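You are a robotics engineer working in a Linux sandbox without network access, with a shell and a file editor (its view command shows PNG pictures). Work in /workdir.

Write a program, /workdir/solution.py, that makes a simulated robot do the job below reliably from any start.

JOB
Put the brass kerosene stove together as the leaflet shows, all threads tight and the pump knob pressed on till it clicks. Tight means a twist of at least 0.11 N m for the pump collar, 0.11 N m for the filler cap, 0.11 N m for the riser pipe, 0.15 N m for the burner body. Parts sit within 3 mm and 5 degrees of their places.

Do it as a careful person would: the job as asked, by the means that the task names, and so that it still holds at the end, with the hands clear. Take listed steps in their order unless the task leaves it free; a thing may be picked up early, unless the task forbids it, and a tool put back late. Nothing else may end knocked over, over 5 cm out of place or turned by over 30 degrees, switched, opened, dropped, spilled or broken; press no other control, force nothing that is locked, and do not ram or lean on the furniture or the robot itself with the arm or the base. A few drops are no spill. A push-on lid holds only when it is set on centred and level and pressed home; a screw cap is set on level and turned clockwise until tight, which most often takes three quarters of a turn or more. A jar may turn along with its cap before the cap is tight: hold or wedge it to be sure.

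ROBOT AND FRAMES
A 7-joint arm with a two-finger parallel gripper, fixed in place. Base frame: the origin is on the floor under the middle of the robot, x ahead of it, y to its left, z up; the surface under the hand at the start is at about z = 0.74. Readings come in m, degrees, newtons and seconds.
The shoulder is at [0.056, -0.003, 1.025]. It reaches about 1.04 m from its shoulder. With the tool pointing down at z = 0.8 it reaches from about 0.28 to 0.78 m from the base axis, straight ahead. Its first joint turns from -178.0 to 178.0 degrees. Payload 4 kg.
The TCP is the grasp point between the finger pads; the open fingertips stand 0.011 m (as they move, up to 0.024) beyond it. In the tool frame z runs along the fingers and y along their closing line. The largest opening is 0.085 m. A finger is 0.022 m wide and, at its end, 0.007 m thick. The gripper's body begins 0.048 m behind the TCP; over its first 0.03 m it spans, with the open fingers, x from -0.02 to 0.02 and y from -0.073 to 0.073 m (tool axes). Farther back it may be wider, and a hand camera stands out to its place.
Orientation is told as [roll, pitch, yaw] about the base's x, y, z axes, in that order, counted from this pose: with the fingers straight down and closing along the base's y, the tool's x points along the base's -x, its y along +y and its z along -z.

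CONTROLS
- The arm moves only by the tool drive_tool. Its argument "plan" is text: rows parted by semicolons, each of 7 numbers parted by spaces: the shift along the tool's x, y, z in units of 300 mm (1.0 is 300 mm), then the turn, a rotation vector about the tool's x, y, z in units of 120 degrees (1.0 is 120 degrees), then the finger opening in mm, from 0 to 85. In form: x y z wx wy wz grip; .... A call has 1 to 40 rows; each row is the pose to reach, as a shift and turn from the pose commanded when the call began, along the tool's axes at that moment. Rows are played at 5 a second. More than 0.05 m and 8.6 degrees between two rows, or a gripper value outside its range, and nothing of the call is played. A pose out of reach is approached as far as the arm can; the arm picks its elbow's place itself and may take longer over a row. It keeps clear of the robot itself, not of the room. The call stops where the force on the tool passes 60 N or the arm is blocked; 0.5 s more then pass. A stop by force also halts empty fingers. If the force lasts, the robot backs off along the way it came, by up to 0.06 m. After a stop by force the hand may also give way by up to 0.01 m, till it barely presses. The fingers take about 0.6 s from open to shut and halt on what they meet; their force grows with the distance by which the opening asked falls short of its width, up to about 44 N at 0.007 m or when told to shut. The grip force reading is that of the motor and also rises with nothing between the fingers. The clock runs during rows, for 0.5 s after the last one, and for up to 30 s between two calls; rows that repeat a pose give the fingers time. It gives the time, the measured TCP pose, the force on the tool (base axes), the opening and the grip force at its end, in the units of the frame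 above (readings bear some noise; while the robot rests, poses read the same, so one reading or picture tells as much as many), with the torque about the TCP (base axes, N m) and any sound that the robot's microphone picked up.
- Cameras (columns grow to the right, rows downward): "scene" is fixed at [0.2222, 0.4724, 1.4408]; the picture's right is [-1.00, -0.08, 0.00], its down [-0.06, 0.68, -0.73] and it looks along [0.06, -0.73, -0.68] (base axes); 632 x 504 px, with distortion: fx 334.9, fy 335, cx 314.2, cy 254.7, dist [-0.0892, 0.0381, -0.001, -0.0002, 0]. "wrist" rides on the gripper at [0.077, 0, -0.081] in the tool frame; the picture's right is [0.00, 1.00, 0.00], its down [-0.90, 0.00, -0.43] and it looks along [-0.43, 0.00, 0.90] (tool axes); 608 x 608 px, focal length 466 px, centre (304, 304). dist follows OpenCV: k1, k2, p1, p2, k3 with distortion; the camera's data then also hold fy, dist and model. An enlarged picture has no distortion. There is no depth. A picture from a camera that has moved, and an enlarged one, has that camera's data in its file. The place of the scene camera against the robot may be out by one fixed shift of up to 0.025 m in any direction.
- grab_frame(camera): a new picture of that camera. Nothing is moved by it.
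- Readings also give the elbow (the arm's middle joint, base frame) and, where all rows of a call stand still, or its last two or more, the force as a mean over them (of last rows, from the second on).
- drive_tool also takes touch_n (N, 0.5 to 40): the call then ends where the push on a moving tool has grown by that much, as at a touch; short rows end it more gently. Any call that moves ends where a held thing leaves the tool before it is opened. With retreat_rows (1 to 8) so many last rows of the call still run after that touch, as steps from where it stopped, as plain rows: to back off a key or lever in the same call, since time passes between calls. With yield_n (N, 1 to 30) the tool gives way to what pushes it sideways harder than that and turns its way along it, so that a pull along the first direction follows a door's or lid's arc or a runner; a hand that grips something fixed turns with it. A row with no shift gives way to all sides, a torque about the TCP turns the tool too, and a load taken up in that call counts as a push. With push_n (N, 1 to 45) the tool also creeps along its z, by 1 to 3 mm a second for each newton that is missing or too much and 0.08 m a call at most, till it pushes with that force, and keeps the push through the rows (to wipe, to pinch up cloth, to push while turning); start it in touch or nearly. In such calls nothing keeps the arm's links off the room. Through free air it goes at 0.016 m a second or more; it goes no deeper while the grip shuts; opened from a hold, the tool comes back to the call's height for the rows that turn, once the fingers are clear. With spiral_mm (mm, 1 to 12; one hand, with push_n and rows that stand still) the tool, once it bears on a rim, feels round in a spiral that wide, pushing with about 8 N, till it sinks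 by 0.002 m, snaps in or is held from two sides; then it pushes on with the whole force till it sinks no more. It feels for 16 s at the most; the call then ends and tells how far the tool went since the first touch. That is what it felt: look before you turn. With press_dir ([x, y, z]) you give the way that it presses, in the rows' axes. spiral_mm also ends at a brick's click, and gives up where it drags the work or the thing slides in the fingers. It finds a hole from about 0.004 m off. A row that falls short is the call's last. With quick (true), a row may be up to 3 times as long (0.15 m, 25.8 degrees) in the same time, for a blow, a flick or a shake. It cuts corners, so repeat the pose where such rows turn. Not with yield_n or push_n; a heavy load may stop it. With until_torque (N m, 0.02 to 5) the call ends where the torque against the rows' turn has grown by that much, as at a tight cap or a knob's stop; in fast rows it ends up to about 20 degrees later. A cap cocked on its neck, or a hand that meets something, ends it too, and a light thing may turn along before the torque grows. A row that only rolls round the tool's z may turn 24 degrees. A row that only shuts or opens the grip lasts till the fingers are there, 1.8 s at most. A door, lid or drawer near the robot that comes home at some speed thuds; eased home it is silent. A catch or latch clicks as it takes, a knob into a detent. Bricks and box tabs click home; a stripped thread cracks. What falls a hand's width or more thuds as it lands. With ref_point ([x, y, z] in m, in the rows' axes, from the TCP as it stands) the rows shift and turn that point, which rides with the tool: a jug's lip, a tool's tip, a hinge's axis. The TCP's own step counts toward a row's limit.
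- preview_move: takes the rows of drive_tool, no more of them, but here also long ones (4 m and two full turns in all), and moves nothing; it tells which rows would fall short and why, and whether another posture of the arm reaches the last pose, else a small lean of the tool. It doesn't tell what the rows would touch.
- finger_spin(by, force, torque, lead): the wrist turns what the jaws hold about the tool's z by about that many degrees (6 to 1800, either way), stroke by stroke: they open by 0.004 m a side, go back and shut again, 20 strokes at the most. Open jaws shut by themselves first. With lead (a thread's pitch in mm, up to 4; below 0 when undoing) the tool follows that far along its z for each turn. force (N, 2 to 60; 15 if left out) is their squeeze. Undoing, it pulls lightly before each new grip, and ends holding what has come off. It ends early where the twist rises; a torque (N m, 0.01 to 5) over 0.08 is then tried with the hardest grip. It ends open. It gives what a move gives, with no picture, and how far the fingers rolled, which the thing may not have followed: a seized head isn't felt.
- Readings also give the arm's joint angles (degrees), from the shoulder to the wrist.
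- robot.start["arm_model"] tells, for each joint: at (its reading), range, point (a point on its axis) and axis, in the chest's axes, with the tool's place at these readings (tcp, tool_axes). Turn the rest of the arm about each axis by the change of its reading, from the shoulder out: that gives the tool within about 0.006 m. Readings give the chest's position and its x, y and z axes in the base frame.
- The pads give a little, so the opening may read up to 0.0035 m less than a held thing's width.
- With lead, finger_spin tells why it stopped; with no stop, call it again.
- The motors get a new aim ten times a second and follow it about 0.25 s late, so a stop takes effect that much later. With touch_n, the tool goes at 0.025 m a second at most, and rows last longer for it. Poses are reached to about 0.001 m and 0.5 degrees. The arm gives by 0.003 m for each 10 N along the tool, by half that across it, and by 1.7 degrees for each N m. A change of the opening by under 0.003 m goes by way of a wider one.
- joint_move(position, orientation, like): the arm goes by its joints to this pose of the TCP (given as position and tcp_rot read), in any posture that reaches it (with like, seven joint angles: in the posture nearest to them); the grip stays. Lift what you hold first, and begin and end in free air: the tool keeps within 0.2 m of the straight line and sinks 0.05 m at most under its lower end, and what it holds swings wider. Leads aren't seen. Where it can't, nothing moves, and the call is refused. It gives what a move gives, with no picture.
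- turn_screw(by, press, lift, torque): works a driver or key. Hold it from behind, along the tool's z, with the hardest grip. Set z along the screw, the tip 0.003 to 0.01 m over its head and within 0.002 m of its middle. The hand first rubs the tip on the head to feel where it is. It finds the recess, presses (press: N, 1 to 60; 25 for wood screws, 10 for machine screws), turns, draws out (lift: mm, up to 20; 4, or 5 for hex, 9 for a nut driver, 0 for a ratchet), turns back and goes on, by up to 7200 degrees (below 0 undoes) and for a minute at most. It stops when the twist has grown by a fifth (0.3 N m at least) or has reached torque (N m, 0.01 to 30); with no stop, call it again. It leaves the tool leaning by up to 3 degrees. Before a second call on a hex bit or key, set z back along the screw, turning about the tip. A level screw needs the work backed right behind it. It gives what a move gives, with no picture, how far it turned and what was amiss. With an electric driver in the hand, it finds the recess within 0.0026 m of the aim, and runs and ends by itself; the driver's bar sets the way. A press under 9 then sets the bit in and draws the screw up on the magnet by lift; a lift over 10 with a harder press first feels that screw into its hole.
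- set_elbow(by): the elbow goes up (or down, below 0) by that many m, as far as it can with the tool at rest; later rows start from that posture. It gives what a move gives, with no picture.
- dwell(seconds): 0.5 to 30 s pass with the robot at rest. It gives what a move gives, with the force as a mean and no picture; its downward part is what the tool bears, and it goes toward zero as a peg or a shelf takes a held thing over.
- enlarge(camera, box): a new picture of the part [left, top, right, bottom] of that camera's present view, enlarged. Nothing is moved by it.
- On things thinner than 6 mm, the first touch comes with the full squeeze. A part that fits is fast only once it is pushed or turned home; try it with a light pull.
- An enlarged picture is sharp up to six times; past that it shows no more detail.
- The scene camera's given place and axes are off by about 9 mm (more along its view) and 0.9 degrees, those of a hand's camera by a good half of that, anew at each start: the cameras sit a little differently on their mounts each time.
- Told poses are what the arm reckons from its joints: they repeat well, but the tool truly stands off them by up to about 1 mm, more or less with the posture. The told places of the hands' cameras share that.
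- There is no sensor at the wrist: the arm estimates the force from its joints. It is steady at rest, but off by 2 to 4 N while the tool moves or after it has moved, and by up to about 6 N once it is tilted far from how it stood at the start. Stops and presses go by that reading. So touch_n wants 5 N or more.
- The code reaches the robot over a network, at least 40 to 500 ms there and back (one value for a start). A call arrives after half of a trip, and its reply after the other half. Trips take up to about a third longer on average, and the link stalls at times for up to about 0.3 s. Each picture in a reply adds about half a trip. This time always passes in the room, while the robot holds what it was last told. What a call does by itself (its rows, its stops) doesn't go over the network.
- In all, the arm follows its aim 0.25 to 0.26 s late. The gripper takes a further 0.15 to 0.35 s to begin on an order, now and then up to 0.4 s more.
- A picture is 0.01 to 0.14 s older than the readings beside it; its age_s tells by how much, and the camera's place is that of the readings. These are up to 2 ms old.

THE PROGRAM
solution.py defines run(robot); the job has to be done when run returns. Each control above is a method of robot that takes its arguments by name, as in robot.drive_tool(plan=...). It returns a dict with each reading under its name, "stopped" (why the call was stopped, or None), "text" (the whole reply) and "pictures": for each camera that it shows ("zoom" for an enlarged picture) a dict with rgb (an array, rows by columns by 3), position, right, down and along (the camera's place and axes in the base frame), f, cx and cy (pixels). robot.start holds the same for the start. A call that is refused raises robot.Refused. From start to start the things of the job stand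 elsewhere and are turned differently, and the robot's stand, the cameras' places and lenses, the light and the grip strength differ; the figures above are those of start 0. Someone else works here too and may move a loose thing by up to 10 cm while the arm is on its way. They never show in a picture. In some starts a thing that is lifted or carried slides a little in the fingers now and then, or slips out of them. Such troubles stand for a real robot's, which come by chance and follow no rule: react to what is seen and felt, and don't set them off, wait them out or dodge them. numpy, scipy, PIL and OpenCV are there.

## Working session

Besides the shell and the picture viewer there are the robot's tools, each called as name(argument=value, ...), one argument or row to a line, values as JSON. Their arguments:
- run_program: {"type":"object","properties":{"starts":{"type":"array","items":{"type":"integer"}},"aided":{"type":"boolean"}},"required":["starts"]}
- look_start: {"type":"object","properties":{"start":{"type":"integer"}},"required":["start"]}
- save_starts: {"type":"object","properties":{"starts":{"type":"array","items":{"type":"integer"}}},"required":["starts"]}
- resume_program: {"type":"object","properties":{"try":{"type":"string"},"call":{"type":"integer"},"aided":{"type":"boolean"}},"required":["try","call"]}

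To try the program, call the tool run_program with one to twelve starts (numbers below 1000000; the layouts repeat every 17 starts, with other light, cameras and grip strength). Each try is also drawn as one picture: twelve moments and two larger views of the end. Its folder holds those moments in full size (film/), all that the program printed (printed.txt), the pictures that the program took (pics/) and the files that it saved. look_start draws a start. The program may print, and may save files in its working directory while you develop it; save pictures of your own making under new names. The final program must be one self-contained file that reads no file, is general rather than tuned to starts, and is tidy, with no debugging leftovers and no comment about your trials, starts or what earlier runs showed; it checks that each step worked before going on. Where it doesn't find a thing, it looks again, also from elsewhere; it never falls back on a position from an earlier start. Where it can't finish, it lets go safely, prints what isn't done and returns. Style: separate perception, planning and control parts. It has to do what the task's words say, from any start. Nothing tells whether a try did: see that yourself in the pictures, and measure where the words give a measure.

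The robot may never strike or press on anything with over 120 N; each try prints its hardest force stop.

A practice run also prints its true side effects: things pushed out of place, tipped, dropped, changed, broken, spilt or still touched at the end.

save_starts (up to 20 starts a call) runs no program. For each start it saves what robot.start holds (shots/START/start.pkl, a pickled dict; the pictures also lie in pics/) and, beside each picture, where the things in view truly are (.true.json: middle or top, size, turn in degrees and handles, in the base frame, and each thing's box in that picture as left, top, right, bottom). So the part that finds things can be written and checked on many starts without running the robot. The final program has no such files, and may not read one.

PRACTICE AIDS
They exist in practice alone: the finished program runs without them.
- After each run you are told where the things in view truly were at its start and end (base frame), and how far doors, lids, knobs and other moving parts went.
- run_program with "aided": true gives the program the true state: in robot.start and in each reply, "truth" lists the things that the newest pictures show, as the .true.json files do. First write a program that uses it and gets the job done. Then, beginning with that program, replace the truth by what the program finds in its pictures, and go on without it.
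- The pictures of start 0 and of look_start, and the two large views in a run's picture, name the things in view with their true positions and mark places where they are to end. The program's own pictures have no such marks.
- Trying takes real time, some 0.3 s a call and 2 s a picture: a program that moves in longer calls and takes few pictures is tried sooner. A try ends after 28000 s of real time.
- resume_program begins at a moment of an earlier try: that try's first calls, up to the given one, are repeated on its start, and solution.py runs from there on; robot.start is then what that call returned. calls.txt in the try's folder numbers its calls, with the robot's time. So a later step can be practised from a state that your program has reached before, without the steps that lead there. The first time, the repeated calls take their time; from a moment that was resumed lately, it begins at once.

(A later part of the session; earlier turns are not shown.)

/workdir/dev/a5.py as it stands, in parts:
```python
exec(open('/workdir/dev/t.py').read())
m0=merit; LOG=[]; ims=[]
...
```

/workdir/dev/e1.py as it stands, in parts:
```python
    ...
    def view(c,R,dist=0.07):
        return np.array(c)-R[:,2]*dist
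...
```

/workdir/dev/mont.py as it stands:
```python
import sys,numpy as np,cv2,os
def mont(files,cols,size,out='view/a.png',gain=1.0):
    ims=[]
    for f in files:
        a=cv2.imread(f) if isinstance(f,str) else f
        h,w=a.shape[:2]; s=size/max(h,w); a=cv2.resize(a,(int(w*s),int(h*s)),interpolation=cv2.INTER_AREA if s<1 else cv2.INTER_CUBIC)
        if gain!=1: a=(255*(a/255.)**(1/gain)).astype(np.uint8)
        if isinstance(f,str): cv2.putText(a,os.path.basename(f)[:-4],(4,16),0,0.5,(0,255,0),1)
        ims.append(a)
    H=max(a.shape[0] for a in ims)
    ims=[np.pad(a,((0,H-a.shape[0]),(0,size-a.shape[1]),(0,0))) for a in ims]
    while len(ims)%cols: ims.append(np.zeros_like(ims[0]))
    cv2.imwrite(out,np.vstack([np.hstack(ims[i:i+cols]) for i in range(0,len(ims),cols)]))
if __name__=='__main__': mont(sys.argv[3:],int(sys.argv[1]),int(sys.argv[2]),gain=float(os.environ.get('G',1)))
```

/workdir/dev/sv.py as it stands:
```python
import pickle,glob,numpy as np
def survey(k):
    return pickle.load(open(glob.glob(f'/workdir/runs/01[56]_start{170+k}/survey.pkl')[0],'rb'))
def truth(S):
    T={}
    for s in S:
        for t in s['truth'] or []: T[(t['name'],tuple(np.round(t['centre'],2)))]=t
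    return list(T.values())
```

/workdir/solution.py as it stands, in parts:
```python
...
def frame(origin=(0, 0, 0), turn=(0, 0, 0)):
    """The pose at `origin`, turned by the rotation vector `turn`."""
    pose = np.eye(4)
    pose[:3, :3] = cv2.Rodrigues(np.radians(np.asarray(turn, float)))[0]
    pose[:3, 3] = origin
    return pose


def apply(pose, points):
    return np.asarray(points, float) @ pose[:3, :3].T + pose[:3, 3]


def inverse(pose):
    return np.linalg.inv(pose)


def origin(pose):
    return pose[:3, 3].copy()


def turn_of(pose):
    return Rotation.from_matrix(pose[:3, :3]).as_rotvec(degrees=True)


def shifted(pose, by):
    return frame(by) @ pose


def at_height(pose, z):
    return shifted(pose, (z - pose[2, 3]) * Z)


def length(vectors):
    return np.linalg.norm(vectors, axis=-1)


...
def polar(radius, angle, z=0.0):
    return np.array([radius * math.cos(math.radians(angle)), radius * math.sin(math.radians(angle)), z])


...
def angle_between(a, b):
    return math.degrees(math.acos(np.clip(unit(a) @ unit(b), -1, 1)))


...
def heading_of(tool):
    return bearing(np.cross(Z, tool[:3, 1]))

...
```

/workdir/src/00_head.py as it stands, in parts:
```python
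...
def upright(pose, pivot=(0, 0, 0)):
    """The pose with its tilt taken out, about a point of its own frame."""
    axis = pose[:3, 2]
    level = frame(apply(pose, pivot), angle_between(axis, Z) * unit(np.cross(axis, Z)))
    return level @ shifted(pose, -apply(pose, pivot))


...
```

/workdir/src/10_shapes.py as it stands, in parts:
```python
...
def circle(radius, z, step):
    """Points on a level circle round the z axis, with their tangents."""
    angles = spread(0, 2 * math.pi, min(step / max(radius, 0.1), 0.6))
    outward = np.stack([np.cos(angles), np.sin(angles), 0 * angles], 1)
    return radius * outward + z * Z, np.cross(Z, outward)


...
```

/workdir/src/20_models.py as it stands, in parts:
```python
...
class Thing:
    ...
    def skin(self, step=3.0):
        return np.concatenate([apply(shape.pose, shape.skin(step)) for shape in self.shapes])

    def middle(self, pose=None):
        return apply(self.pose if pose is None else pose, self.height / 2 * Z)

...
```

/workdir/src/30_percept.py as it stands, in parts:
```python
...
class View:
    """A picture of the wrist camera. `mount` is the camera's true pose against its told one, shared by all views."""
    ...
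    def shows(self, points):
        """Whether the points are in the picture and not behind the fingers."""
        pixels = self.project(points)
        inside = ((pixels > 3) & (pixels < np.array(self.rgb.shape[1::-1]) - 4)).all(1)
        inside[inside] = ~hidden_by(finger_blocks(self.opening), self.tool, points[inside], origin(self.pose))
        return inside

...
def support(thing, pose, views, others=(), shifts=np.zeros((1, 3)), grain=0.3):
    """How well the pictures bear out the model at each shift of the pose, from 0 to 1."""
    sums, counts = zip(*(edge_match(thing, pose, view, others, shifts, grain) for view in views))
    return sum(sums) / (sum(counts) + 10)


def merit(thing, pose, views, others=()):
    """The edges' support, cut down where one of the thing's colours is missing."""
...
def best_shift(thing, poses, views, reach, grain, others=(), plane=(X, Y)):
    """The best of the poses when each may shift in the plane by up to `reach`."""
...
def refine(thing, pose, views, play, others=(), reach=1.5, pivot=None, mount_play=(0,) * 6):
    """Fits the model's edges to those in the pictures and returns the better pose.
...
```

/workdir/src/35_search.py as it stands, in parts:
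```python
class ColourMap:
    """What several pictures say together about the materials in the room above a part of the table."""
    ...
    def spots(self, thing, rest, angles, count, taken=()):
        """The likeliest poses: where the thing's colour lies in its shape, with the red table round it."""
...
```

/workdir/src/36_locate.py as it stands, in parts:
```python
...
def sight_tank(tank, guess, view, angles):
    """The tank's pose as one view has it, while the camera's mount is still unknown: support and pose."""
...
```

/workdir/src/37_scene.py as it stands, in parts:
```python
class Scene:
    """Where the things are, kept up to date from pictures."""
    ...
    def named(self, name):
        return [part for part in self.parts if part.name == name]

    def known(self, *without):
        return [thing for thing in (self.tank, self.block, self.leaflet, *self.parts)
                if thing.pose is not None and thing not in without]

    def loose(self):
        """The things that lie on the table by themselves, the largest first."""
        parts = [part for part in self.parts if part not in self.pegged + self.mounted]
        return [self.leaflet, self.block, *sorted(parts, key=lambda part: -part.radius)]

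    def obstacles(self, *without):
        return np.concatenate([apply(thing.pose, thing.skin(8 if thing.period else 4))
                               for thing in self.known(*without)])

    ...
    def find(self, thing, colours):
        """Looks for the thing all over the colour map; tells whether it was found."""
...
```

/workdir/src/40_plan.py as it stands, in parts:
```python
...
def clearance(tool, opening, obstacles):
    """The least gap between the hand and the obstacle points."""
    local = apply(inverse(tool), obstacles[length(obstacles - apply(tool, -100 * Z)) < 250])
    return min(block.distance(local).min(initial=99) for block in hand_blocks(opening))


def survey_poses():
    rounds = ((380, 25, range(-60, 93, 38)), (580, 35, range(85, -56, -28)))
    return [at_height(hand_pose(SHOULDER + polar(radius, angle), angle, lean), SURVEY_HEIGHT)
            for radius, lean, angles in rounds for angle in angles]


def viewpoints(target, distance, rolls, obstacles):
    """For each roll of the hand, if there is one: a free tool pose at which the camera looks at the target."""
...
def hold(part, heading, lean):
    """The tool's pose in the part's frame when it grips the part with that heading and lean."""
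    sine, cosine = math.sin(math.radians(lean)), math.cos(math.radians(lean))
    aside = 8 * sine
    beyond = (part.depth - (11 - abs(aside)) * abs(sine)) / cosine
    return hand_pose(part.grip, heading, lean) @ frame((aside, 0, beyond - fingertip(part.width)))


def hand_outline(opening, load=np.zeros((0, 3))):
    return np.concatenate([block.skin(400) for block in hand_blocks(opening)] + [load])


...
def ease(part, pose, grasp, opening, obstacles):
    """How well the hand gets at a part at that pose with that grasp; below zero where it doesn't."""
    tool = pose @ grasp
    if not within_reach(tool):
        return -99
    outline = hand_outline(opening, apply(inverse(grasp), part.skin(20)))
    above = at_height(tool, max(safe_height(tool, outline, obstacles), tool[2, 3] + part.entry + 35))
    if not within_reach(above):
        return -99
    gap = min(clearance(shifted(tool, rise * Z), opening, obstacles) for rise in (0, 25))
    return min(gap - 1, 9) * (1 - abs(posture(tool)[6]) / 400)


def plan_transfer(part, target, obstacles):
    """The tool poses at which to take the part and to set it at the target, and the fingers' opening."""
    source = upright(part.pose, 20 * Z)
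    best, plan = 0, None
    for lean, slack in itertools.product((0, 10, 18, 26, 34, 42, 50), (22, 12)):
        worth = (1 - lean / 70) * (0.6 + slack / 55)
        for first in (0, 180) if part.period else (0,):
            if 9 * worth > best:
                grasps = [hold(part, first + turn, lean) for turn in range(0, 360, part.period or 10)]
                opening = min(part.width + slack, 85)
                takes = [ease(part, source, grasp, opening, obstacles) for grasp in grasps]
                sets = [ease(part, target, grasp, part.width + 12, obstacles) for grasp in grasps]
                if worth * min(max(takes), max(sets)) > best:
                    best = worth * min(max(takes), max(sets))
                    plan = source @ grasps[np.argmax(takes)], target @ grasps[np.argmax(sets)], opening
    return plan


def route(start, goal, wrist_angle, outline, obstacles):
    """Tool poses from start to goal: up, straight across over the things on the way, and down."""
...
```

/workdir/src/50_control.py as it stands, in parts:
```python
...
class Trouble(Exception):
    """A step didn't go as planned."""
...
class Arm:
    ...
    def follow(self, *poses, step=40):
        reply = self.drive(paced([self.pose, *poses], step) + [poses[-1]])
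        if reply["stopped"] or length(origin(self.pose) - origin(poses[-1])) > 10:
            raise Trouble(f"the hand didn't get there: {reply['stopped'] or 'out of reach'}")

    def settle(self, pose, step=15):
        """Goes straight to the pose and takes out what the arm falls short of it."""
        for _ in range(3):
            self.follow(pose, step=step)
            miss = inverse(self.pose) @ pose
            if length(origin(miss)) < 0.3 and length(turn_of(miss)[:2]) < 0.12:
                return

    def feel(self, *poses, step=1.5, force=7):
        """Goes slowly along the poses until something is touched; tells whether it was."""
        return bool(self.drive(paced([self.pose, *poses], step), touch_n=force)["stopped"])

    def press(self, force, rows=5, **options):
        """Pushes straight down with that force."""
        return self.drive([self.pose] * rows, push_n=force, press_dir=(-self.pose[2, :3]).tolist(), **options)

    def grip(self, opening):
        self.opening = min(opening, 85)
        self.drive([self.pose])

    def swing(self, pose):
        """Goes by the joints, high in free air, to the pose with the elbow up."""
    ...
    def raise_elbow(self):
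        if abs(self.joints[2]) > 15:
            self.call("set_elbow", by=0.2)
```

```bash
cd /workdir && python3 - <<'EOF'
s=open('src/37_scene.py').read().rstrip('\n')+'''

    def find_tank(self, views):
        """Finds the tank in the survey's pictures, and with it the camera's mount; tells whether it did."""
        for guess in ColourMap(views, (450, 50), 650).spots(self.tank, frame(TABLE * Z), [0], 3):
            near = [view for view in views if view.shows(apply(guess, self.tank.skin(20))).mean() > 0.5]
            sightings = [sight_tank(self.tank, guess, view, range(0, 360, 3)) for view in near]
            if sightings:
                guess = at_height(max(sightings, key=lambda sighting: sighting[0])[1], TABLE)
                if self.calibrate(guess, near):
                    return True
        return False

    def calibrate(self, guess, views):
        sightings = [(view, *sight_tank(self.tank, guess, view, [0])) for view in views]
        good = [(view, pose) for view, score, pose in sightings if score > 0.55]
        if good:
            self.put(self.tank, calibrate(self.tank, good))
        return bool(good)

    def track(self, thing, views, reach=6):
        """Corrects the pose of a thing that stands on the table; tells whether it is still about there."""
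        others = self.known(thing)
        pose = best_shift(thing, [thing.pose], views, reach, 0.7, others)
        pose = refine(thing, pose, views, (2, 2, 0, 0, 0, bool(thing.period)), others, 1.0, frame(origin(pose)))
        there = merit(thing, pose, views, others) > self.FOUND
        if there:
            self.put(thing, pose)
        return there

    def track_held(self, part, views):
        """Corrects the pose of the part between the fingers; tells whether it was made out."""
        tool = views[0].tool
        pivot = shifted(tool, apply(part.pose, part.grip) - origin(tool))
        step = min(3, 60 / part.extent / 2)
        poses = [pivot @ frame(turn=step * k * Y) @ inverse(pivot) @ part.pose for k in range(-4, 5)]
        pose = best_shift(part, poses, views, 6, 0.5, plane=tool[:3, [0, 2]].T)
        part.pose = refine(part, pose, views, (1, 0.5, 1, 0.5, 2, 0.5 * bool(part.period)), reach=0.8, pivot=pivot)
        return support(part, part.pose, views)[0] > self.FOUND

    def track_mounted(self, part, views):
        """Corrects the pose of a part on the stove; tells whether it was made out."""
        others = self.known(part)
        pose = best_shift(part, [shifted(part.pose, rise * Z) for rise in range(-2, 5)], views, 3, 0.5, others)
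        pose = refine(part, pose, views, (1, 1, 1, 1, 1, bool(part.period)), others, reach=0.8)
        there = support(part, pose, views, others)[0] > self.FOUND
        if there:
            part.pose = pose
        return there

    def seat(self, part):
        return self.tank.pose @ frame(part.seat)


'''
open('src/37_scene.py','w').write(s)
EOF
cat > src/60_job.py <<'EOF'
# ---------------------------------------------------------------------------- the job

class Job:
    def __init__(self, robot):
        self.arm, self.scene = Arm(robot), Scene()
        self.held, self.in_hand = None, None

    def travel(self, goal):
        arm = self.arm
        load = [apply(self.in_hand, self.held.skin(20))] if self.held else []
        outline = hand_outline(max(arm.width, arm.opening), *load)
        arm.raise_elbow()
        arm.follow(*route(arm.pose, goal, arm.joints[6], outline, self.scene.obstacles(self.held)),
                   step=25 if self.held else 40)
        arm.raise_elbow()

    def survey(self):
        self.arm.follow(at_height(self.arm.pose, SURVEY_HEIGHT))
        views = []
        for pose in survey_poses():
            try:
                self.arm.swing(pose)
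            except Trouble:
                continue
            views.append(self.arm.look())
        return views

    def look_round(self, target, distance, rolls):
        views = []
        for pose in viewpoints(target, distance, rolls, self.scene.obstacles()):
            self.travel(pose)
            views.append(self.arm.look())
        return views

    def get_ready(self):
        scene, tank = self.scene, self.scene.tank
        views = self.survey()
        if not scene.find_tank(views):
            raise Trouble("the tank wasn't found")
        colours = ColourMap(views, origin(tank.pose), 560)
        for thing in (scene.leaflet, scene.block):
            scene.find(thing, colours)
        close = self.look_round(tank.middle(), 350, (-120, 0, 120)) + self.look_round(tank.middle(), 240, (120, 0, -120))
        scene.calibrate(tank.pose, close)
        colours = ColourMap(views, origin(tank.pose), 560)
        for thing in scene.loose():
            scene.find(thing, colours)

    def pick(self, part):
        arm, scene = self.arm, self.scene
        planned_for = origin(part.pose)
        take, put, arm.opening = plan_transfer(part, scene.seat(part), scene.obstacles(part))
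        self.travel(shifted(take, 50 * Z))
        views = [arm.look(), arm.look(apply(part.pose, part.skin(20)))]
        if not scene.track(scene.block if part in scene.pegged else part, views):
            raise Trouble(f"the {part.name} isn't where it was")
        take = shifted(take, origin(part.pose) - planned_for)
        arm.settle(shifted(take, 30 * Z))
        if arm.feel(take, step=5, force=10):
            raise Trouble("the fingers met something")
        arm.settle(take)
        arm.grip(0)
        if abs(arm.width - part.width) > 4:
            raise Trouble(f"the fingers missed the {part.name}")
        self.held, self.in_hand = part, inverse(arm.pose) @ part.pose
        self.in_hand = shifted(self.in_hand, -apply(self.in_hand, part.grip)[1] * Y)
        if part in scene.pegged:
            scene.pegged.remove(part)
        arm.follow(shifted(take, 50 * Z), step=10)
        return put

    def tool_for(self, foot):
        """The tool pose, with about the present heading, that holds the part upright with its foot there."""
        pose = upright(self.arm.pose @ self.in_hand)
        if self.held.period:
            pose = pose @ frame(turn=math.remainder(turn_of(inverse(pose) @ self.scene.tank.pose)[2], self.held.period) * Z)
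        return shifted(pose, foot - origin(pose)) @ inverse(self.in_hand)

    def aim(self, part, put):
        arm, scene = self.arm, self.scene
        back = 0 if part.period else max(part.radius, 15)
        self.travel(shifted(put, polar(-back, heading_of(put), part.entry + 35)))
        part.pose = arm.pose @ self.in_hand
        mouth = apply(scene.seat(part), circle(14, part.entry, 10)[0])
        views = [arm.look(), arm.look(np.concatenate([apply(part.pose, part.skin(20)), mouth]))]
        if not scene.track_held(part, views[1:]):
            raise Trouble(f"the {part.name} isn't seen between the fingers")
        self.in_hand = inverse(arm.pose) @ part.pose
        if not scene.track(scene.tank, views):
            raise Trouble("the tank isn't where it was")
        bases = scene.named(part.onto)
        if len(bases) == 1 and scene.track_mounted(bases[0], views[1:]):
            return (bases[0].top() - origin(scene.seat(part))) * (1, 1, 0)
        return np.zeros(3)

    def insert(self, part, aside):
        arm, home = self.arm, origin(self.scene.seat(part))
        rest = THREAD_DEPTH if part.twist else 0
        arm.follow(at_height(self.tool_for(home + aside), arm.pose[2, 3]), step=15)
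        arm.settle(self.tool_for(home + aside + (part.entry + 3) * Z))
        arm.feel(*map(self.tool_for, (home + aside + 0.6 * part.entry * Z, home + 0.3 * part.entry * Z, home - 2 * Z)))
        for _ in range(3):
            gap = (arm.pose @ self.in_hand)[2, 3] - home[2] - rest
            if gap < 1.5:
                return
            arm.press(10, spiral_mm=3)
            arm.feel(shifted(arm.pose, -(gap + 2) * Z))
        raise Trouble(f"the {part.name} doesn't go in")

    def release(self):
        part = self.held
        part.pose = self.arm.pose @ self.in_hand
        self.arm.grip(part.width + 12)
        self.held = None

    def tighten(self, part):
        arm, seat = self.arm, self.scene.seat(part)
        arm.settle(frame(origin(seat) + THREAD_DEPTH * Z) @ hold(part, heading_of(arm.pose), 0), step=5)
        for _ in range(3):
            reply = arm.call("finger_spin", by=1440, force=20, torque=part.twist, lead=PITCH)
            if reply["stopped"]:
                break
        part.pose = seat

    def click(self, part):
        self.arm.press(30, rows=10)

    def inspect(self, part):
        arm = self.arm
        arm.follow(shifted(arm.pose, 45 * Z), step=15)
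        views = [arm.look(apply(part.pose, part.skin(20)))]
        self.scene.track_mounted(part, views)

    def install(self, part):
        put = self.pick(part)
        self.insert(part, self.aim(part, put))
        if part.name == "pump knob":
            self.click(part)
        self.release()
        if part.twist:
            self.tighten(part)
        self.scene.mounted.append(part)
        self.inspect(part)


def run(robot):
    job = Job(robot)
    job.get_ready()
    for part in job.scene.parts:
        job.install(part)
EOF
cat > dev/hook.py <<'EOF'


# ======== development hook
import pickle,time,os,glob,traceback
np.set_printoptions(precision=1,suppress=True,linewidth=200)
class DEV: n=0; truth={}; views=[]; job=None; t0=time.time(); obs=[]
def log(*a):
    with open('log.txt','a') as f: print(DEV.n,*a,file=f)
_SKIP=('time','position','tcp_rot','ft_force','ft_torque','grip_width','gripper_force','joint angles','elbow','chest position','chest axes',"joints allow a turn about the tool's z of",'mean force')
_call=Arm.call
def call(self,control,**k):
    try: r=_call(self,control,**k)
    except Trouble as t: log('   !',str(t)[:150]); raise
    DEV.n+=1
    if r.get('truth'):
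        for n in {t['name'] for t in r['truth']}: DEV.truth[n]=[t for t in r['truth'] if t['name']==n]
    if control not in('grab_frame','enlarge'):
        ex=[l for l in r['text'].split('\n') if l.split(':')[0] not in _SKIP]
        log('   .',control[:5],{a:b for a,b in k.items() if a in('touch_n','push_n','spiral_mm','by')} or '',r.get('time'),origin(self.pose),np.array(r['tcp_rot']),'F',np.array(r['ft_force']),'w',round(self.width,1),'j',self.joints[[2,6]].round(),ex or '')
    return r
Arm.call=call
_look=Arm.look
def look(self,*a,**k):
    v=_look(self,*a,**k); v.n=DEV.n
    pickle.dump(dict(rgb=cv2.imencode('.png',v.rgb)[1],focal=v.focal,centre=v.centre,told=v.told,tool=v.tool,opening=v.opening,mount=v.mount.copy(),truth=dict(DEV.truth),state=state(DEV.job)),open(f'v{DEV.n:04d}.pkl','wb'))
    return v
Arm.look=look
def things(sc): return [sc.tank,sc.block,sc.leaflet,*sc.parts]
def state(job):
    sc=job.scene; ix=sc.parts.index
    return dict(poses=[t.pose for t in things(sc)],pegged=[ix(p) for p in sc.pegged],mounted=[ix(p) for p in sc.mounted],mount=job.arm.mount.copy(),seats=[p.seat for p in sc.parts],opening=job.arm.opening)
def restore(sc,s):
    for t,p in zip(things(sc),s['poses']): t.pose=p
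    for t,p in zip(sc.parts,s['seats']): t.seat=p
    sc.pegged=[sc.parts[i] for i in s['pegged']]; sc.mounted=[sc.parts[i] for i in s['mounted']]
def err(t):
    T=DEV.truth.get({'tank':'stove tank'}.get(t.name,t.name))
    if not T or t.pose is None: return ''
    k=t.skin(); c=apply(t.pose,(k.min(0)+k.max(0))/2*((1,1,1) if t.period else (0,0,1)))
    b=min(T,key=lambda b:length(np.array(b['centre'])*1000-c))
    return f"err {c-np.array(b['centre'])*1000} tilt {angle_between(t.pose[:3,2],Z):.1f}/{b['tilt']}"
def spy(cls,name):
    f=getattr(cls,name)
    def g(self,*a,**k):
        t=a[0] if a and isinstance(a[0],Thing) else None; p0=None if t is None else t.pose; c=time.process_time()
        if cls is Job: log('>',name,t.name if t else '')
        try: r=f(self,*a,**k)
        except Trouble as e: log('TROUBLE in',name,e); raise
        if t is not None and t.pose is not None:
            x=''
            if cls is Scene and len(a)>1 and isinstance(a[1],list): x=f'sup {support(t,t.pose,a[1],self.known(t))[0]:.2f} v{[v.n for v in a[1]]}'
            log(' <',name,t.name,r if np.size(r)<4 else '',origin(t.pose),'d',origin(t.pose)-origin(p0) if p0 is not None else '',x,err(t),f'{time.process_time()-c:.1f}s')
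        return r
    setattr(cls,name,g)
for _n in [n for n in vars(Scene) if n.startswith(('track','find'))]: spy(Scene,_n)
for _n in [n for n,f in vars(Job).items() if callable(f) and n[0]!='_' and n not in('travel','tool_for','install')]: spy(Job,_n)
_init=Job.__init__
def init(self,robot): _init(self,robot); DEV.job=self
Job.__init__=init
_install=Job.install
def install(self,part,*a):
    if part in self.scene.mounted and DEV.n==0 or (ONLY and part.name not in ONLY): return
    pickle.dump(state(self),open(f's{DEV.n:04d}.pkl','wb')); log('=====',part.name,round(time.time()-DEV.t0))
    return _install(self,part,*a)
Job.install=install
_ready=Job.get_ready
def ready(self):
    if not STATE: _ready(self); log('mount',origin(self.arm.mount),turn_of(self.arm.mount)); return
    s=pickle.loads(bytes.fromhex(STATE)); restore(self.scene,s); self.arm.mount[:]=s['mount']; self.arm.opening=s['opening']
Job.get_ready=ready
_ainit=Arm.__init__
def ainit(self,robot):
    if 'wrist' not in (robot.start.get('pictures') or {}): robot.start['pictures']=robot.grab_frame(camera='wrist')['pictures']
    _ainit(self,robot)
Arm.__init__=ainit
EOF
cat > dev/mk.py <<'EOF'
"""mk.py [final] [state=runs/x/s0001.pkl] [only=a,b]"""
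import sys,glob
A=dict(a.split('=') if '=' in a else (a,1) for a in sys.argv[1:])
s=''.join(open(f).read().rstrip('\n')+'\n\n\n' for f in sorted(glob.glob('/workdir/src/*.py'))).rstrip('\n')+'\n'
if 'final' not in A:
    s+=f"\nSTATE={open(A['state'],'rb').read().hex() if 'state' in A else ''!r}\nONLY={A['only'].split(',') if 'only' in A else []}\n"+open('/workdir/dev/hook.py').read()
    if 'extra' in A: s+=open(A['extra']).read()
compile(s,'s','exec'); open('/workdir/solution.py','w').write(s)
EOF
python3 dev/mk.py && python3 -m pyflakes solution.py 2>&1 | head; cat > dev/p1.py <<'EOF'
exec(open('/workdir/dev/t.py').read())
for k in map(int,sys.argv[1:]):
    sc=Scene(); S=survey(k); M=np.eye(4); V=[View(s['pic'],M,s['tool'],s['w']*1000) for s in S]; t0=time.time()
    f=f'dev/cal/scene{k}.pkl'; TH=[sc.tank,sc.block,sc.leaflet,*sc.parts]
    if os.path.exists(f):
        for t,p in zip(TH,pickle.load(open(f,'rb'))): t.pose=p
    else:
        assert sc.find_tank(V); cm=ColourMap(V,origin(sc.tank.pose),560)
        print([t.name for t in sc.loose() if not sc.find(t,cm)],round(time.time()-t0)); pickle.dump([t.pose for t in TH],open(f,'wb'))
    out=''; t0=time.time()
    for p in sc.parts:
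        if p.pose is not None:
            ob=sc.obstacles(p); pl=plan_transfer(p,sc.seat(p),ob)
            if pl is None: out+=f' {p.name}:NONE'
            else:
                l=angle_between(pl[0][:3,2],-Z); c=clearance(pl[0],pl[2],ob),clearance(pl[1],p.width+12,ob)
                if l>1 or min(c)<6: out+=f' {p.name.split()[0][0]}{p.name.split()[1][:3]}:L{l:.0f},c{c[0]:.0f}/{c[1]:.0f}'
        p.pose=sc.seat(p)
    print(k,out,round(time.time()-t0))
EOF
export OMP_NUM_THREADS=1; (python3 dev/p1.py 0 1 2 3 4 5 6 7 8 > /tmp/a.txt 2>&1 & python3 dev/p1.py 9 10 11 12 13 14 15 16 > /tmp/b.txt 2>&1; wait); cat /tmp/a.txt /tmp/b.txt
```

```text
python3.13: No module named pyflakes
[] 12
0  bthi:L0,c87/4 11
[] 14
1  pcol:L10,c89/9 bthi:L0,c71/4 prin:L18,c99/26 15
[] 11
2  pcol:L10,c38/9 bbod:L10,c53/9 bthi:L0,c70/4 pkno:L10,c99/12 prin:L26,c99/28 14
[] 14
3  pcol:L10,c26/9 bthi:L0,c46/4 pump knob:NONE prin:L10,c99/24 15
[] 12
4  pcol:L10,c34/9 bthi:L26,c29/4 prin:L10,c86/20 12
[] 12
5  pcol:L10,c23/9 bthi:L0,c16/4 prin:L26,c99/19 14
[] 12
6  pcol:L10,c31/9 bthi:L0,c33/4 prin:L18,c99/26 11
[] 12
7  pcol:L10,c16/9 bthi:L10,c69/4 prin:L10,c99/17 12
[] 10
8  pcol:L10,c32/9 bthi:L0,c57/4 prin:L26,c99/19 12
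[] 12
9  pcol:L10,c10/9 bthi:L0,c12/4 wind shield:NONE 16
[] 13
10  pcol:L10,c40/9 bthi:L0,c48/4 sleg:L10,c14/40 prin:L10,c99/17 13
[] 13
11  pcol:L10,c45/9 bthi:L0,c68/4 fcap:L10,c32/8 pkno:L10,c14/11 13
[] 12
12  pcol:L10,c39/9 bbod:L10,c99/9 bthi:L0,c46/4 fcap:L10,c30/8 prin:L26,c99/22 13
[] 12
13  bthi:L0,c38/4 sleg:L10,c14/32 sleg:L10,c14/40 sleg:L18,c99/42 prin:L18,c99/18 15
[] 12
14  fcap:L10,c48/10 pcol:L10,c32/9 scup:L10,c27/16 bthi:L0,c97/4 prin:L18,c99/22 14
[] 12
15  pcol:L10,c12/9 bthi:L0,c93/4 pkno:L10,c70/12 prin:L10,c99/17 12
[] 11
16  pcol:L10,c15/9 bthi:L0,c99/4 prin:L18,c99/18 12
```

```bash
cd /workdir && sed -i 's/return min(gap - 1, 9) \*/return min(gap - 1, 7) */; s/if 9 \* worth > best/if 7 * worth > best/' src/40_plan.py && python3 dev/mk.py && cat > /tmp/x.py <<'EOF'
exec(open('/workdir/dev/t.py').read())
for k in range(17):
    sc=Scene(); TH=[sc.tank,sc.block,sc.leaflet,*sc.parts]; TR={t['name']:t for t in truth(survey(k))}
    for t,p in zip(TH,pickle.load(open(f'dev/cal/scene{k}.pkl','rb'))):
        t.pose=p
        if t.name in TR and 'leg' not in t.name and not t.period and length(origin(p)[:2]-np.array(TR[t.name]['centre'][:2])*1000)>5: print(k,t.name,origin(p),TR[t.name]['centre'])
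    if k in(3,9): print([(t.name,origin(t.pose)[:2].round()) for t in TH if t.name in('leaflet','peg block','pump knob','wind shield')])
EOF
python3 /tmp/x.py
```

```text
[('peg block', array([479., 187.])), ('leaflet', array([756.,  46.])), ('wind shield', array([379., 274.])), ('pump knob', array([279., -33.]))]
9 filler cap [ 279.73 -573.66  740.  ] [0.289, -0.572, 0.75]
9 pump collar [ 284.84 -381.41  740.  ] [0.291, -0.379, 0.748]
9 spirit cup [ 357.29 -365.9   740.  ] [0.364, -0.363, 0.747]
9 burner body [ 219.69 -412.76  740.  ] [0.226, -0.412, 0.761]
9 burner thimble [ 505.89 -181.37  740.  ] [0.511, -0.177, 0.748]
9 flame cap [487.1  128.37 740.  ] [0.488, 0.134, 0.752]
9 pump knob [ 347.45 -504.32  740.  ] [0.355, -0.502, 0.753]
[('peg block', array([395.,  66.])), ('leaflet', array([645., -29.])), ('wind shield', array([253.,  76.])), ('pump knob', array([ 347., -504.]))]
```

run_program(
  starts=[0,6],
  aided=true,
)

```text
start 0: the program crashed; ended at 221 s after 85 calls; force stops 0; side effects: stove riser is still touched; picture: runs/017_start0/film.png
truly, at the start (base frame, m): stove tank middle [0.318, -0.063, 0.803], turned 176.0 degrees; pump rod middle [0.429, 0.131, 0.79], turned -89.0 degrees; spirit cup middle [0.375, -0.29, 0.747], turned 86.0 degrees; burner thimble middle [0.28, -0.415, 0.748], turned -143.0 degrees; flame cap middle [0.527, 0.177, 0.752], turned 168.0 degrees; wind shield middle [0.285, 0.165, 0.765], turned -163.0 degrees; stove leg middle [0.428, 0.176, 0.835], turned -89.0 degrees; stove leg middle [0.427, 0.221, 0.835], turned -89.0 degrees; stove leg middle [0.426, 0.266, 0.835], turned -89.0 degrees; pan ring middle [0.611, -0.411, 0.75], turned 50.0 degrees; filler cap middle [0.306, -0.208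, 0.75], turned 53.0 degrees; riser pipe middle [0.429, 0.086, 0.809], turned -89.0 degrees; pump collar middle [0.393, -0.212, 0.748], turned 27.0 degrees; burner body middle [0.547, -0.168, 0.761], turned -3.0 degrees; pump knob middle [0.421, -0.457, 0.753], turned 16.0 degrees; idli plate middle [0.32, -0.652, 0.754], turned -90.0 degrees
truly, at the end (base frame, m): stove tank middle [0.318, -0.063, 0.803], turned 177.0 degrees; pump rod middle [0.428, 0.131, 0.79], turned -89.0 degrees; spirit cup middle [0.375, -0.29, 0.747], turned 86.0 degrees; flame cap middle [0.527, 0.177, 0.752], turned 168.0 degrees; wind shield middle [0.285, 0.165, 0.765], turned -163.0 degrees; stove leg middle [0.428, 0.176, 0.835], turned -89.0 degrees; stove leg middle [0.427, 0.221, 0.835], turned -89.0 degrees; stove leg middle [0.426, 0.266, 0.835], turned -89.0 degrees; pan ring middle [0.611, -0.411, 0.75], turned 50.0 degrees; filler cap middle [0.369, -0.048, 0.826], turned 103.0 degrees; riser pipe middle [0.303, -0.071, 0.889], turned -134.0 degrees; pump collar middle [0.393, -0.212, 0.748], turned 27.0 degrees; burner body middle [0.547, -0.168, 0.761], turned -3.0 degrees; peg block middle [0.428, 0.176, 0.764], turned 91.0 degrees; leaflet middle [0.729, -0.013, 0.873], turned -92.0 degrees
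Traceback (most recent call last):
  File "solution.py", line 1153, in run
    job.install(part)
    ~~~~~~~~~~~^^^^^^
  File "solution.py", line 1220, in install
    return _install(self,part,*a)
  File "solution.py", line 1139, in install
    self.insert(part, self.aim(part, put))
                      ~~~~~~~~^^^^^^^^^^^
  File "solution.py", line 1203, in g
    try: r=f(self,*a,**k)
           ~^^^^^^^^^^^^^
  File "solution.py", line 1090, in aim
    raise Trouble(f"the {part.name} isn't seen between the fingers")
<run_path>.Trouble: the riser pipe isn't seen between the fingers

start 6: the program crashed; ended at 164 s after 75 calls; force stops 0; side effects: stove filler is still touched; picture: runs/017_start6/film.png
truly, at the start (base frame, m): stove tank middle [0.324, 0.336, 0.803], turned -42.0 degrees; pump rod middle [0.186, 0.528, 0.79], turned -18.0 degrees; spirit cup middle [0.493, 0.389, 0.747], turned 142.0 degrees; burner thimble middle [0.433, 0.103, 0.748], turned 38.0 degrees; flame cap middle [0.073, 0.409, 0.752], turned -48.0 degrees; wind shield middle [0.355, 0.571, 0.765], turned -159.0 degrees; stove leg middle [0.144, 0.542, 0.835], turned -18.0 degrees; stove leg middle [0.101, 0.556, 0.835], turned -18.0 degrees; stove leg middle [0.058, 0.57, 0.835], turned -18.0 degrees; pan ring middle [0.759, 0.335, 0.75], turned -160.0 degrees; filler cap middle [0.474, 0.265, 0.75], turned -167.0 degrees; riser pipe middle [0.229, 0.513, 0.809], turned -18.0 degrees; pump collar middle [0.489, 0.095, 0.748], turned -50.0 degrees; burner body middle [0.602, 0.112, 0.761], turned -122.0 degrees; pump knob middle [0.365, 0.127, 0.753], turned 62.0 degrees; peg block middle [0.143, 0.542, 0.764], turned 162.0 degrees
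truly, at the end (base frame, m): stove tank middle [0.324, 0.334, 0.803], turned -40.0 degrees; pump rod middle [0.186, 0.528, 0.79], turned -18.0 degrees; spirit cup middle [0.493, 0.389, 0.747], turned 142.0 degrees; burner thimble middle [0.433, 0.103, 0.748], turned 38.0 degrees; flame cap middle [0.073, 0.409, 0.752], turned -48.0 degrees; wind shield middle [0.355, 0.571, 0.765], turned -159.0 degrees; stove leg middle [0.144, 0.542, 0.835], turned -18.0 degrees; stove leg middle [0.101, 0.556, 0.835], turned -18.0 degrees; stove leg middle [0.058, 0.57, 0.835], turned -18.0 degrees; pan ring middle [0.759, 0.335, 0.75], turned -160.0 degrees; filler cap middle [0.275, 0.353, 0.83], turned -124.0 degrees; riser pipe middle [0.229, 0.513, 0.809], turned -18.0 degrees; pump collar middle [0.489, 0.095, 0.748], turned -50.0 degrees; burner body middle [0.602, 0.112, 0.761], turned -122.0 degrees; peg block middle [0.143, 0.542, 0.764], turned 162.0 degrees; leaflet middle [0.506, 0.68, 0.873], turned -45.0 degrees
Traceback (most recent call last):
  File "solution.py", line 1153, in run
    job.install(part)
    ~~~~~~~~~~~^^^^^^
  File "solution.py", line 1220, in install
    return _install(self,part,*a)
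  File "solution.py", line 1139, in install
    self.insert(part, self.aim(part, put))
    ~~~~~~~~~~~^^^^^^^^^^^^^^^^^^^^^^^^^^^
  File "solution.py", line 1203, in g
    try: r=f(self,*a,**k)
           ~^^^^^^^^^^^^^
  File "solution.py", line 1111, in insert
    raise Trouble(f"the {part.name} doesn't go in")
<run_path>.Trouble: the filler cap doesn't go in
```

```bash
cd /workdir && grep -v "joint\|find" runs/017_start0/log.txt | cut -c1-200; grep -v "joint\|find" runs/017_start6/log.txt | sed -n '/mount/,$p' | cut -c1-260
```

```text
0 > get_ready 
0 > survey 
1    . drive  1.2 [ 216. -406. 1150.] [0. 0. 0.] F [-0.6  0.4 -0.9] w 85.3 j [  22. -105.] 
23 > look_round 
24    . drive  39.8 [ 265.5 -125.  1036.6] [ 0.   0.1 43.3] F [ 0.6  0.7 -1. ] w 85.3 j [  14. -109.] 
26    . drive  44.0 [ 388.4  -95.  1035.8] [  0.3   0.1 164. ] F [-0.8  0.1  0.3] w 85.3 j [11.  1.] 
28    . drive  48.0 [ 299.1   -3.4 1036.9] [ -0.1   0.  -76.1] F [ 0.2 -0.9 -0.3] w 85.3 j [  4. 104.] 
29 > look_round 
30    . drive  49.6 [310.3 -49.  937.6] [ -0.1   0.1 -76.3] F [-0.3  0.1  0.2] w 85.3 j [ 11. 116.] 
32    . drive  53.7 [342.8 -82.5 937.4] [ -0.4   0.2 163.7] F [-0.6  0.2 -1.5] w 85.3 j [19.  4.] 
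33    . set_e {'by': 0.2} 54.6 [342.7 -82.5 937.3] [ -0.4   0.1 163.8] F [-0.9 -0.1 -1.2] w 85.3 j [19.  4.] ['out of reach, approached as far as the arm can: row 1']
35    . set_e {'by': 0.2} 55.7 [342.7 -82.5 937.3] [ -0.4   0.2 163.8] F [-0.9  0.4 -1.4] w 85.3 j [19.  4.] ['out of reach, approached as far as the arm can: row 1']
36    . drive  59.7 [298.5 -92.1 937.7] [-0.2  0.1 43.7] F [-0.3  0.3 -0.1] w 85.3 j [  26. -114.] 
37    . set_e {'by': 0.2} 60.6 [298.5 -92.1 937.6] [-0.1  0.1 43.7] F [-0.4  0.7 -0.7] w 85.3 j [  26. -114.] ['out of reach, approached as far as the arm can: row 1']
38 mount [-0.1 -1.4  0.2] [ 0.2 -0.2 -0. ]
38 ===== filler cap 66
38 > pick filler cap
39    . set_e {'by': 0.2} 72.0 [298.5 -92.1 937.6] [-0.1  0.1 43.7] F [ 0.6  0.3 -0.7] w 85.3 j [  26. -114.] ['out of reach, approached as far as the arm can: row 1']
40    . drive  75.0 [ 305.8 -208.6  815.6] [  0.1  -0.2 120.1] F [-0.4 -0.7 -1. ] w 51.9 j [  9. -11.] 
42  < track filler cap True [ 305.8 -207.5  740. ] d [-0.5  0.4  0. ] sup 0.86 v[41, 42] err [-0.2  0.5 -0.2] tilt 0.0/0 0.2s
43    . drive  76.8 [ 305.8 -207.1  796.9] [  0.   -0.1 120. ] F [-0.7 -0.4 -0.3] w 51.9 j [  8. -10.] 
44    . drive  77.8 [ 306.2 -207.4  796.5] [  0.3   0.3 120.1] F [-1.2 -0.7 -0.8] w 51.9 j [  8. -10.] 
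45    . drive  78.8 [ 306.1 -207.6  796.6] [ -0.4   0.1 120.1] F [-1.8 -0.4  0.1] w 51.9 j [ 7. -9.] 
46    . drive {'touch_n': 10} 80.8 [ 305.9 -207.   765.7] [  0.1  -0.3 119.7] F [-0.4  0.  -0.9] w 51.9 j [ 6. -9.] 
47    . drive  81.8 [ 304.8 -207.6  766.4] [  0.    0.2 120. ] F [ 0.   1.4 -1.4] w 52.5 j [ 6. -8.] 
48    . drive  82.8 [ 306.3 -207.7  766.4] [  0.    0.2 120. ] F [ 0.5  1.1 -2. ] w 51.9 j [ 6. -9.] 
49    . drive  83.9 [ 306.4 -208.   766.5] [ -0.2  -0.3 120. ] F [ 0.9 -0.8 -1. ] w 51.9 j [ 6. -8.] 
50    . drive  85.1 [ 306.3 -207.9  766.4] [ -0.2  -0.3 120. ] F [ 1.4 -0.2 -0.3] w 29.9 j [ 6. -8.] 
51    . drive  86.9 [ 305.2 -206.8  816.5] [  0.3   0.  120. ] F [ 0.1  0.4 -1.1] w 29.9 j [ 10. -11.] 
51  < pick filler cap  [ 305.8 -207.5  740. ] d [-0.5  0.4  0. ]  err [  0.8  -0.5 -50.2] tilt 0.0/1 0.7s
51 > aim filler cap
52    . drive  89.9 [353.6 -44.2 887.3] [  0.1   0.1 166.6] F [-0.7  0.  -0.6] w 29.9 j [-4. -6.] 
54  < track_held filler cap True [353.  -43.7 860.4] d [-0.1  0.4 -0.5] sup 0.79 v[54] err [-1.   1.3 -0.8] tilt 0.4/0 0.1s
54  < track tank True [316.7 -73.8 740. ] d [-0.2  0.1  0. ] sup 0.62 v[53, 54] err [-0.7 -0.2  1.5] tilt 0.0/0 0.3s
54  < aim filler cap [0. 0. 0.] [353.  -43.7 860.4] d [ 47.2 163.7 120.4]  err [-1.   1.3 -0.8] tilt 0.4/0 0.5s
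54 > insert filler cap
55    . drive  91.9 [369.3 -49.  887.1] [ -0.4   0.  166.6] F [-0.4  0.  -0.5] w 29.9 j [-4. -5.] 
56    . drive  93.3 [369.6 -47.7 855.8] [ -0.4   0.  166.6] F [-0.3 -0.1 -0.9] w 29.9 j [-3. -5.] 
57    . drive  94.3 [369.6 -49.  855.7] [ -0.4   0.  166.6] F [-1.   0.2 -0.8] w 29.9 j [-3. -5.] 
58    . drive  95.3 [368.5 -48.9 856.6] [  0.1   0.2 166.6] F [-0.3 -0.3 -1.9] w 29.9 j [-3. -6.] 
59    . drive {'touch_n': 7} 97.8 [369.  -48.2 846.9] [ -0.4   0.1 166.6] F [-0.4  0.  -0.1] w 29.9 j [-3. -5.] ["stopped in row 9: the force on the tool changed by as much as was asked; the commanded
59  < insert filler cap None [353.  -43.7 860.4] d [0. 0. 0.]  err [-16.    4.3  40.2] tilt 0.4/0 0.0s
59 > release 
60    . drive  99.5 [369.  -48.2 846.9] [ -0.4   0.1 166.6] F [-0.7 -0.3 -0.4] w 42.0 j [-3. -5.] 
60 > tighten filler cap
61    . drive  100.5 [369.  -48.2 846.9] [ -0.4   0.1 166.6] F [-0.7 -0.4 -0.4] w 42.0 j [-3. -5.] 
62    . drive  101.5 [369.1 -48.  846.9] [  0.2  -0.2 166.5] F [-1.  -0.8 -0.9] w 42.0 j [-3. -6.] 
63    . drive  102.6 [367.9 -48.  846.9] [  0.    0.2 166.5] F [-0.1 -0.4 -1. ] w 42.0 j [-3. -6.] 
64    . finge {'by': 1440} 168.4 [369.8 -48.7 843.8] [ -0.1   0.1 -63.3] F [-0.6 -0.6 -0.3] w 44.7 j [  79. -175.] ['fingers rolled: 950.0', 'strokes: 6']
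65    . finge {'by': 1440} 193.9 [369.7 -48.  844. ] [ 0.1  0.2 48.3] F [-0.7  0.3 -0.6] w 44.7 j [ 48. -89.] ['fingers rolled: 118.0', 'strokes: 3', 'stopped: the twist at the wrist rose to the torqu
65  < tighten filler cap None [368.6 -47.9 816. ] d [ 0.1 -0.4 -4. ]  err [-0.4  0.1 -0.2] tilt 0.0/0 0.1s
65 > inspect filler cap
66    . drive  195.5 [370.1 -48.  889.2] [ 0.   0.  48.3] F [ 0.   0.1 -0.7] w 41.5 j [ 54. -97.] 
67  < track_mounted filler cap True [368.6 -47.7 816.4] d [-0.   0.2  0.4] sup 0.78 v[67] err [-0.4  0.4  0.2] tilt 0.3/0 0.2s
67  < inspect filler cap None [368.6 -47.7 816.4] d [-0.   0.2  0.4]  err [-0.4  0.4  0.2] tilt 0.3/0 0.2s
67 ===== riser pipe 181
67 > pick riser pipe
68    . set_e {'by': 0.2} 197.7 [370.2 -48.1 889.3] [-0.1  0.  48.3] F [-0.2 -0.5  0. ] w 41.5 j [  45. -103.] ['out of reach, approached as far as the arm can: row 1']
69    . drive  202.3 [425.8  80.7 937.3] [   0.    -0.3 -156.5] F [-0.1  0.4 -1.6] w 46.7 j [ 4. 12.] 
70    . drive  203.7 [428.6  86.5 871.5] [   0.1    0.  -149. ] F [-0.2 -0.2 -1.3] w 46.7 j [ 2. 19.] 
72  < track peg block True [426.9 176.7 740. ] d [-0.7 -0.   0. ] sup 0.78 v[71, 72] err [-1.1  0.7  0. ] tilt 0.0/0 0.2s
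73    . drive  205.4 [428.7  86.8 851. ] [  -0.3    0.1 -149. ] F [ 0.5 -0.1  0.8] w 46.7 j [ 1. 20.] 
74    . drive  206.4 [428.8  87.1 852.2] [   0.1   -0.1 -149. ] F [-0.7  0.1  0.5] w 46.7 j [ 2. 19.] 
75    . drive  207.5 [428.6  86.8 851.1] [   0.1   -0.1 -149. ] F [-0.7  0.3 -0.1] w 46.7 j [ 2. 19.] 
76    . drive {'touch_n': 10} 209.3 [428.9  86.6 821. ] [   0.1   -0.1 -149. ] F [-0.3 -0.2 -0.4] w 46.7 j [ 1. 19.] 
77    . drive  210.3 [428.8  86.4 822.4] [  -0.3    0.1 -149. ] F [-0.9 -0.7 -0.5] w 46.7 j [ 1. 20.] 
78    . drive  211.3 [428.9  87.2 821.2] [   0.1   -0.1 -149. ] F [-0.2  0.4 -1. ] w 46.7 j [ 1. 19.] 
79    . drive  212.4 [428.   87.  821.1] [   0.1   -0.1 -149. ] F [-0.7  0.5 -0.8] w 46.7 j [ 1. 19.] 
80    . drive  214.1 [428.1  85.9 821.4] [  -0.2    0.1 -149. ] F [ 0.8 -1.5  0.1] w 23.2 j [ 1. 19.] 
81    . drive  216.1 [428.2  87.2 871.8] [   0.1    0.4 -149. ] F [ 0.1 -0.7 -1.8] w 23.2 j [ 1. 19.] 
81  < pick riser pipe  [428.6  86.7 778. ] d [-0.6 -0.   0. ]  err [ -0.4  -0.3 -50.5] tilt 0.0/1 0.8s
81 > aim riser pipe
82    . drive  219.3 [301.7 -70.5 900.8] [  0.5  -0.2 166.5] F [-0.2 -0.8 -1.5] w 23.2 j [16.  5.] 
83    . set_e {'by': 0.2} 220.2 [302.1 -70.5 901.1] [  0.5  -0.2 166.6] F [ 0.3 -0.6 -1.5] w 23.2 j [16.  5.] ['out of reach, approached as far as the arm can: row 1']
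85  < track_held riser pipe False [301.  -70.5 859.3] d [-1.6  0.6  1.6] sup 0.37 v[85] err [-0.5  0.7  1.8] tilt 2.7/1 0.2s
85 TROUBLE in aim the riser pipe isn't seen between the fingers
47 mount [-3.6  3.8 -1.8] [ 0.9  0.6 -0.5]
47 ===== filler cap 77
47 > pick filler cap
48    . set_e {'by': 0.2} 92.0 [342.6 319.9 937.6] [ -0.4   0.1 111.5] F [ 0.5 -1.5  0.1] w 85.1 j [   8. -114.] ['out of reach, approached as far as the arm can: row 1']
49    . drive  95.1 [475.1 263.6 815.4] [  -0.1   -0.2 -170. ] F [ 0.1 -0.8  0.2] w 52.1 j [ -9. -29.] 
51  < track filler cap True [474.7 265.4 740. ] d [-0.6  1.   0. ] sup 0.87 v[50, 51] err [ 0.7  0.4 -0.2] tilt 0.0/0 0.2s
52    . drive  97.0 [474.  266.  796.5] [  -0.1   -0.2 -170. ] F [ 0.7 -1.   0.4] w 52.1 j [ -8. -29.] 
53    . drive  98.0 [475.1 265.1 796.1] [  -0.1   -0.2 -170. ] F [ 0.4 -0.8  1.1] w 52.1 j [ -8. -29.] 
54    . drive  99.1 [474.9 265.6 797. ] [   0.2    0.4 -170. ] F [-1.6 -1.2 -0.6] w 52.4 j [ -8. -30.] 
55    . drive {'touch_n': 10} 101.2 [474.9 265.1 765.5] [  -0.1   -0.2 -170. ] F [ 0.  -1.1  0.7] w 52.1 j [ -8. -30.] 
56    . drive  102.2 [474.5 265.7 766.5] [   0.1    0.2 -170.1] F [-0.2 -1.2  0.6] w 52.4 j [ -8. -30.] 
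57    . drive  103.3 [474.5 265.7 766.5] [   0.1    0.1 -170.1] F [-0.8 -0.4  0.4] w 52.1 j [ -8. -30.] 
58    . drive  104.3 [474.8 264.6 766.6] [   0.1    0.1 -170.1] F [-0.6 -0.5 -0.2] w 52.1 j [ -8. -30.] 
59    . drive  106.1 [474.7 264.8 766.7] [  -0.3    0.  -170.1] F [ 0.2 -1.3  0.1] w 30.0 j [ -8. -30.] 
60    . drive  107.9 [475.5 265.7 816.1] [   0.3   -0.2 -170.1] F [ 0.   0.5 -0.4] w 30.0 j [ -8. -29.] 
60  < pick filler cap  [474.7 265.4 740. ] d [-0.6  1.   0. ]  err [  0.7   0.4 -49.2] tilt 0.0/1 0.7s
60 > aim filler cap
61    . drive  111.4 [267.1 340.7 886.6] [  -0.2    0.4 -121.1] F [ 0.  -1.3  0.2] w 30.0 j [-24. -13.] 
62    . set_e {'by': 0.2} 112.9 [267.5 341.1 886.8] [   0.1    0.1 -121. ] F [ 1.1 -1.7 -0.3] w 30.0 j [-8. -4.] ['out of reach, approached as far as the arm can: row 1']
64  < track_held filler cap True [269.2 342.9 864.2] d [1.6 1.7 4.1] sup 0.53 v[64] err [2.  2.7 3.9] tilt 1.9/1 0.2s
64  < track tank True [333.  344.4 740. ] d [-0.3  0.2  0. ] sup 0.64 v[63, 64] err [2.  0.5 1.5] tilt 0.0/0 0.2s
64  < aim filler cap [0. 0. 0.] [269.2 342.9 864.2] d [-205.5   77.6  124.2]  err [2.  2.7 3.9] tilt 1.9/1 0.5s
64 > insert filler cap
65    . drive  115.0 [274.9 355.  886.8] [  -0.7   -1.9 -121.1] F [-1.1 -2.5 -0.9] w 30.0 j [-8. -3.] 
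66    . drive  116.5 [275.  354.3 852.8] [  -0.3   -1.4 -121. ] F [ 0.  -2.   3.6] w 30.0 j [-8. -4.] 
67    . drive  117.5 [275.1 354.6 852.9] [  -0.2   -2.  -121.1] F [-0.2 -2.4  5.1] w 30.0 j [-8. -4.] 
68    . drive  118.6 [275.1 354.6 852.9] [  -0.3   -1.9 -121. ] F [-0.4 -2.8  7.4] w 30.0 j [-8. -4.] 
69    . drive {'touch_n': 7} 120.0 [274.8 354.3 852.3] [  -0.3   -1.8 -121.3] F [ 0.2 -1.3  1.6] w 29.7 j [-8. -5.] ["stopped in row 4: the force on the tool changed by as much as was asked; the commanded pose now lies on the row's line, as far along as the to
70    . drive {'push_n': 10, 'spiral_mm': 3} 125.3 [276.  357.9 846.6] [  -0.2   -2.1 -121.2] F [ 1.6 -0.2  1.8] w 29.7 j [-8. -5.] ['the tool went since the first touch: [0.0007, 0.0031, -0.0052]', 'stopped in row 5: it sank and bears again, or is held from t
71    . drive {'touch_n': 7} 126.7 [276.  357.9 846.6] [  -0.2   -2.1 -121.2] F [ 0.7 -0.4  1.4] w 29.7 j [-8. -5.] ["stopped in row 4: the force on the tool changed by as much as was asked; the commanded pose now lies on the row's line, as far along as the to
72    . drive {'push_n': 10, 'spiral_mm': 3} 143.8 [275.4 354.8 846. ] [   0.    -2.1 -123.5] F [0.7 1.  6.1] w 29.7 j [-8. -7.] ['the tool went since the first touch: [-0.0004, -0.0031, -0.0008]']
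73    . drive {'touch_n': 7} 145.1 [275.4 354.7 846. ] [   0.    -2.1 -124.4] F [-0.1 -1.   0.8] w 29.7 j [-7. -8.] ["stopped in row 3: the force on the tool changed by as much as was asked; the commanded pose now lies on the row's line, as far along as the to
74    . drive {'push_n': 10, 'spiral_mm': 3} 162.3 [275.4 354.7 845.6] [   0.1   -1.8 -124.9] F [0.4 4.5 6.1] w 29.7 j [-8. -9.] ['the tool went since the first touch: [0.0, 0.0, -0.0004]']
75    . drive {'touch_n': 7} 163.8 [275.4 354.7 845.6] [   0.1   -1.8 -124.3] F [-0.3  0.1 -0.1] w 29.7 j [-8. -8.] ["stopped in row 4: the force on the tool changed by as much as was asked; the commanded pose now lies on the row's line, as far along as the to
75 TROUBLE in insert the filler cap doesn't go in
```

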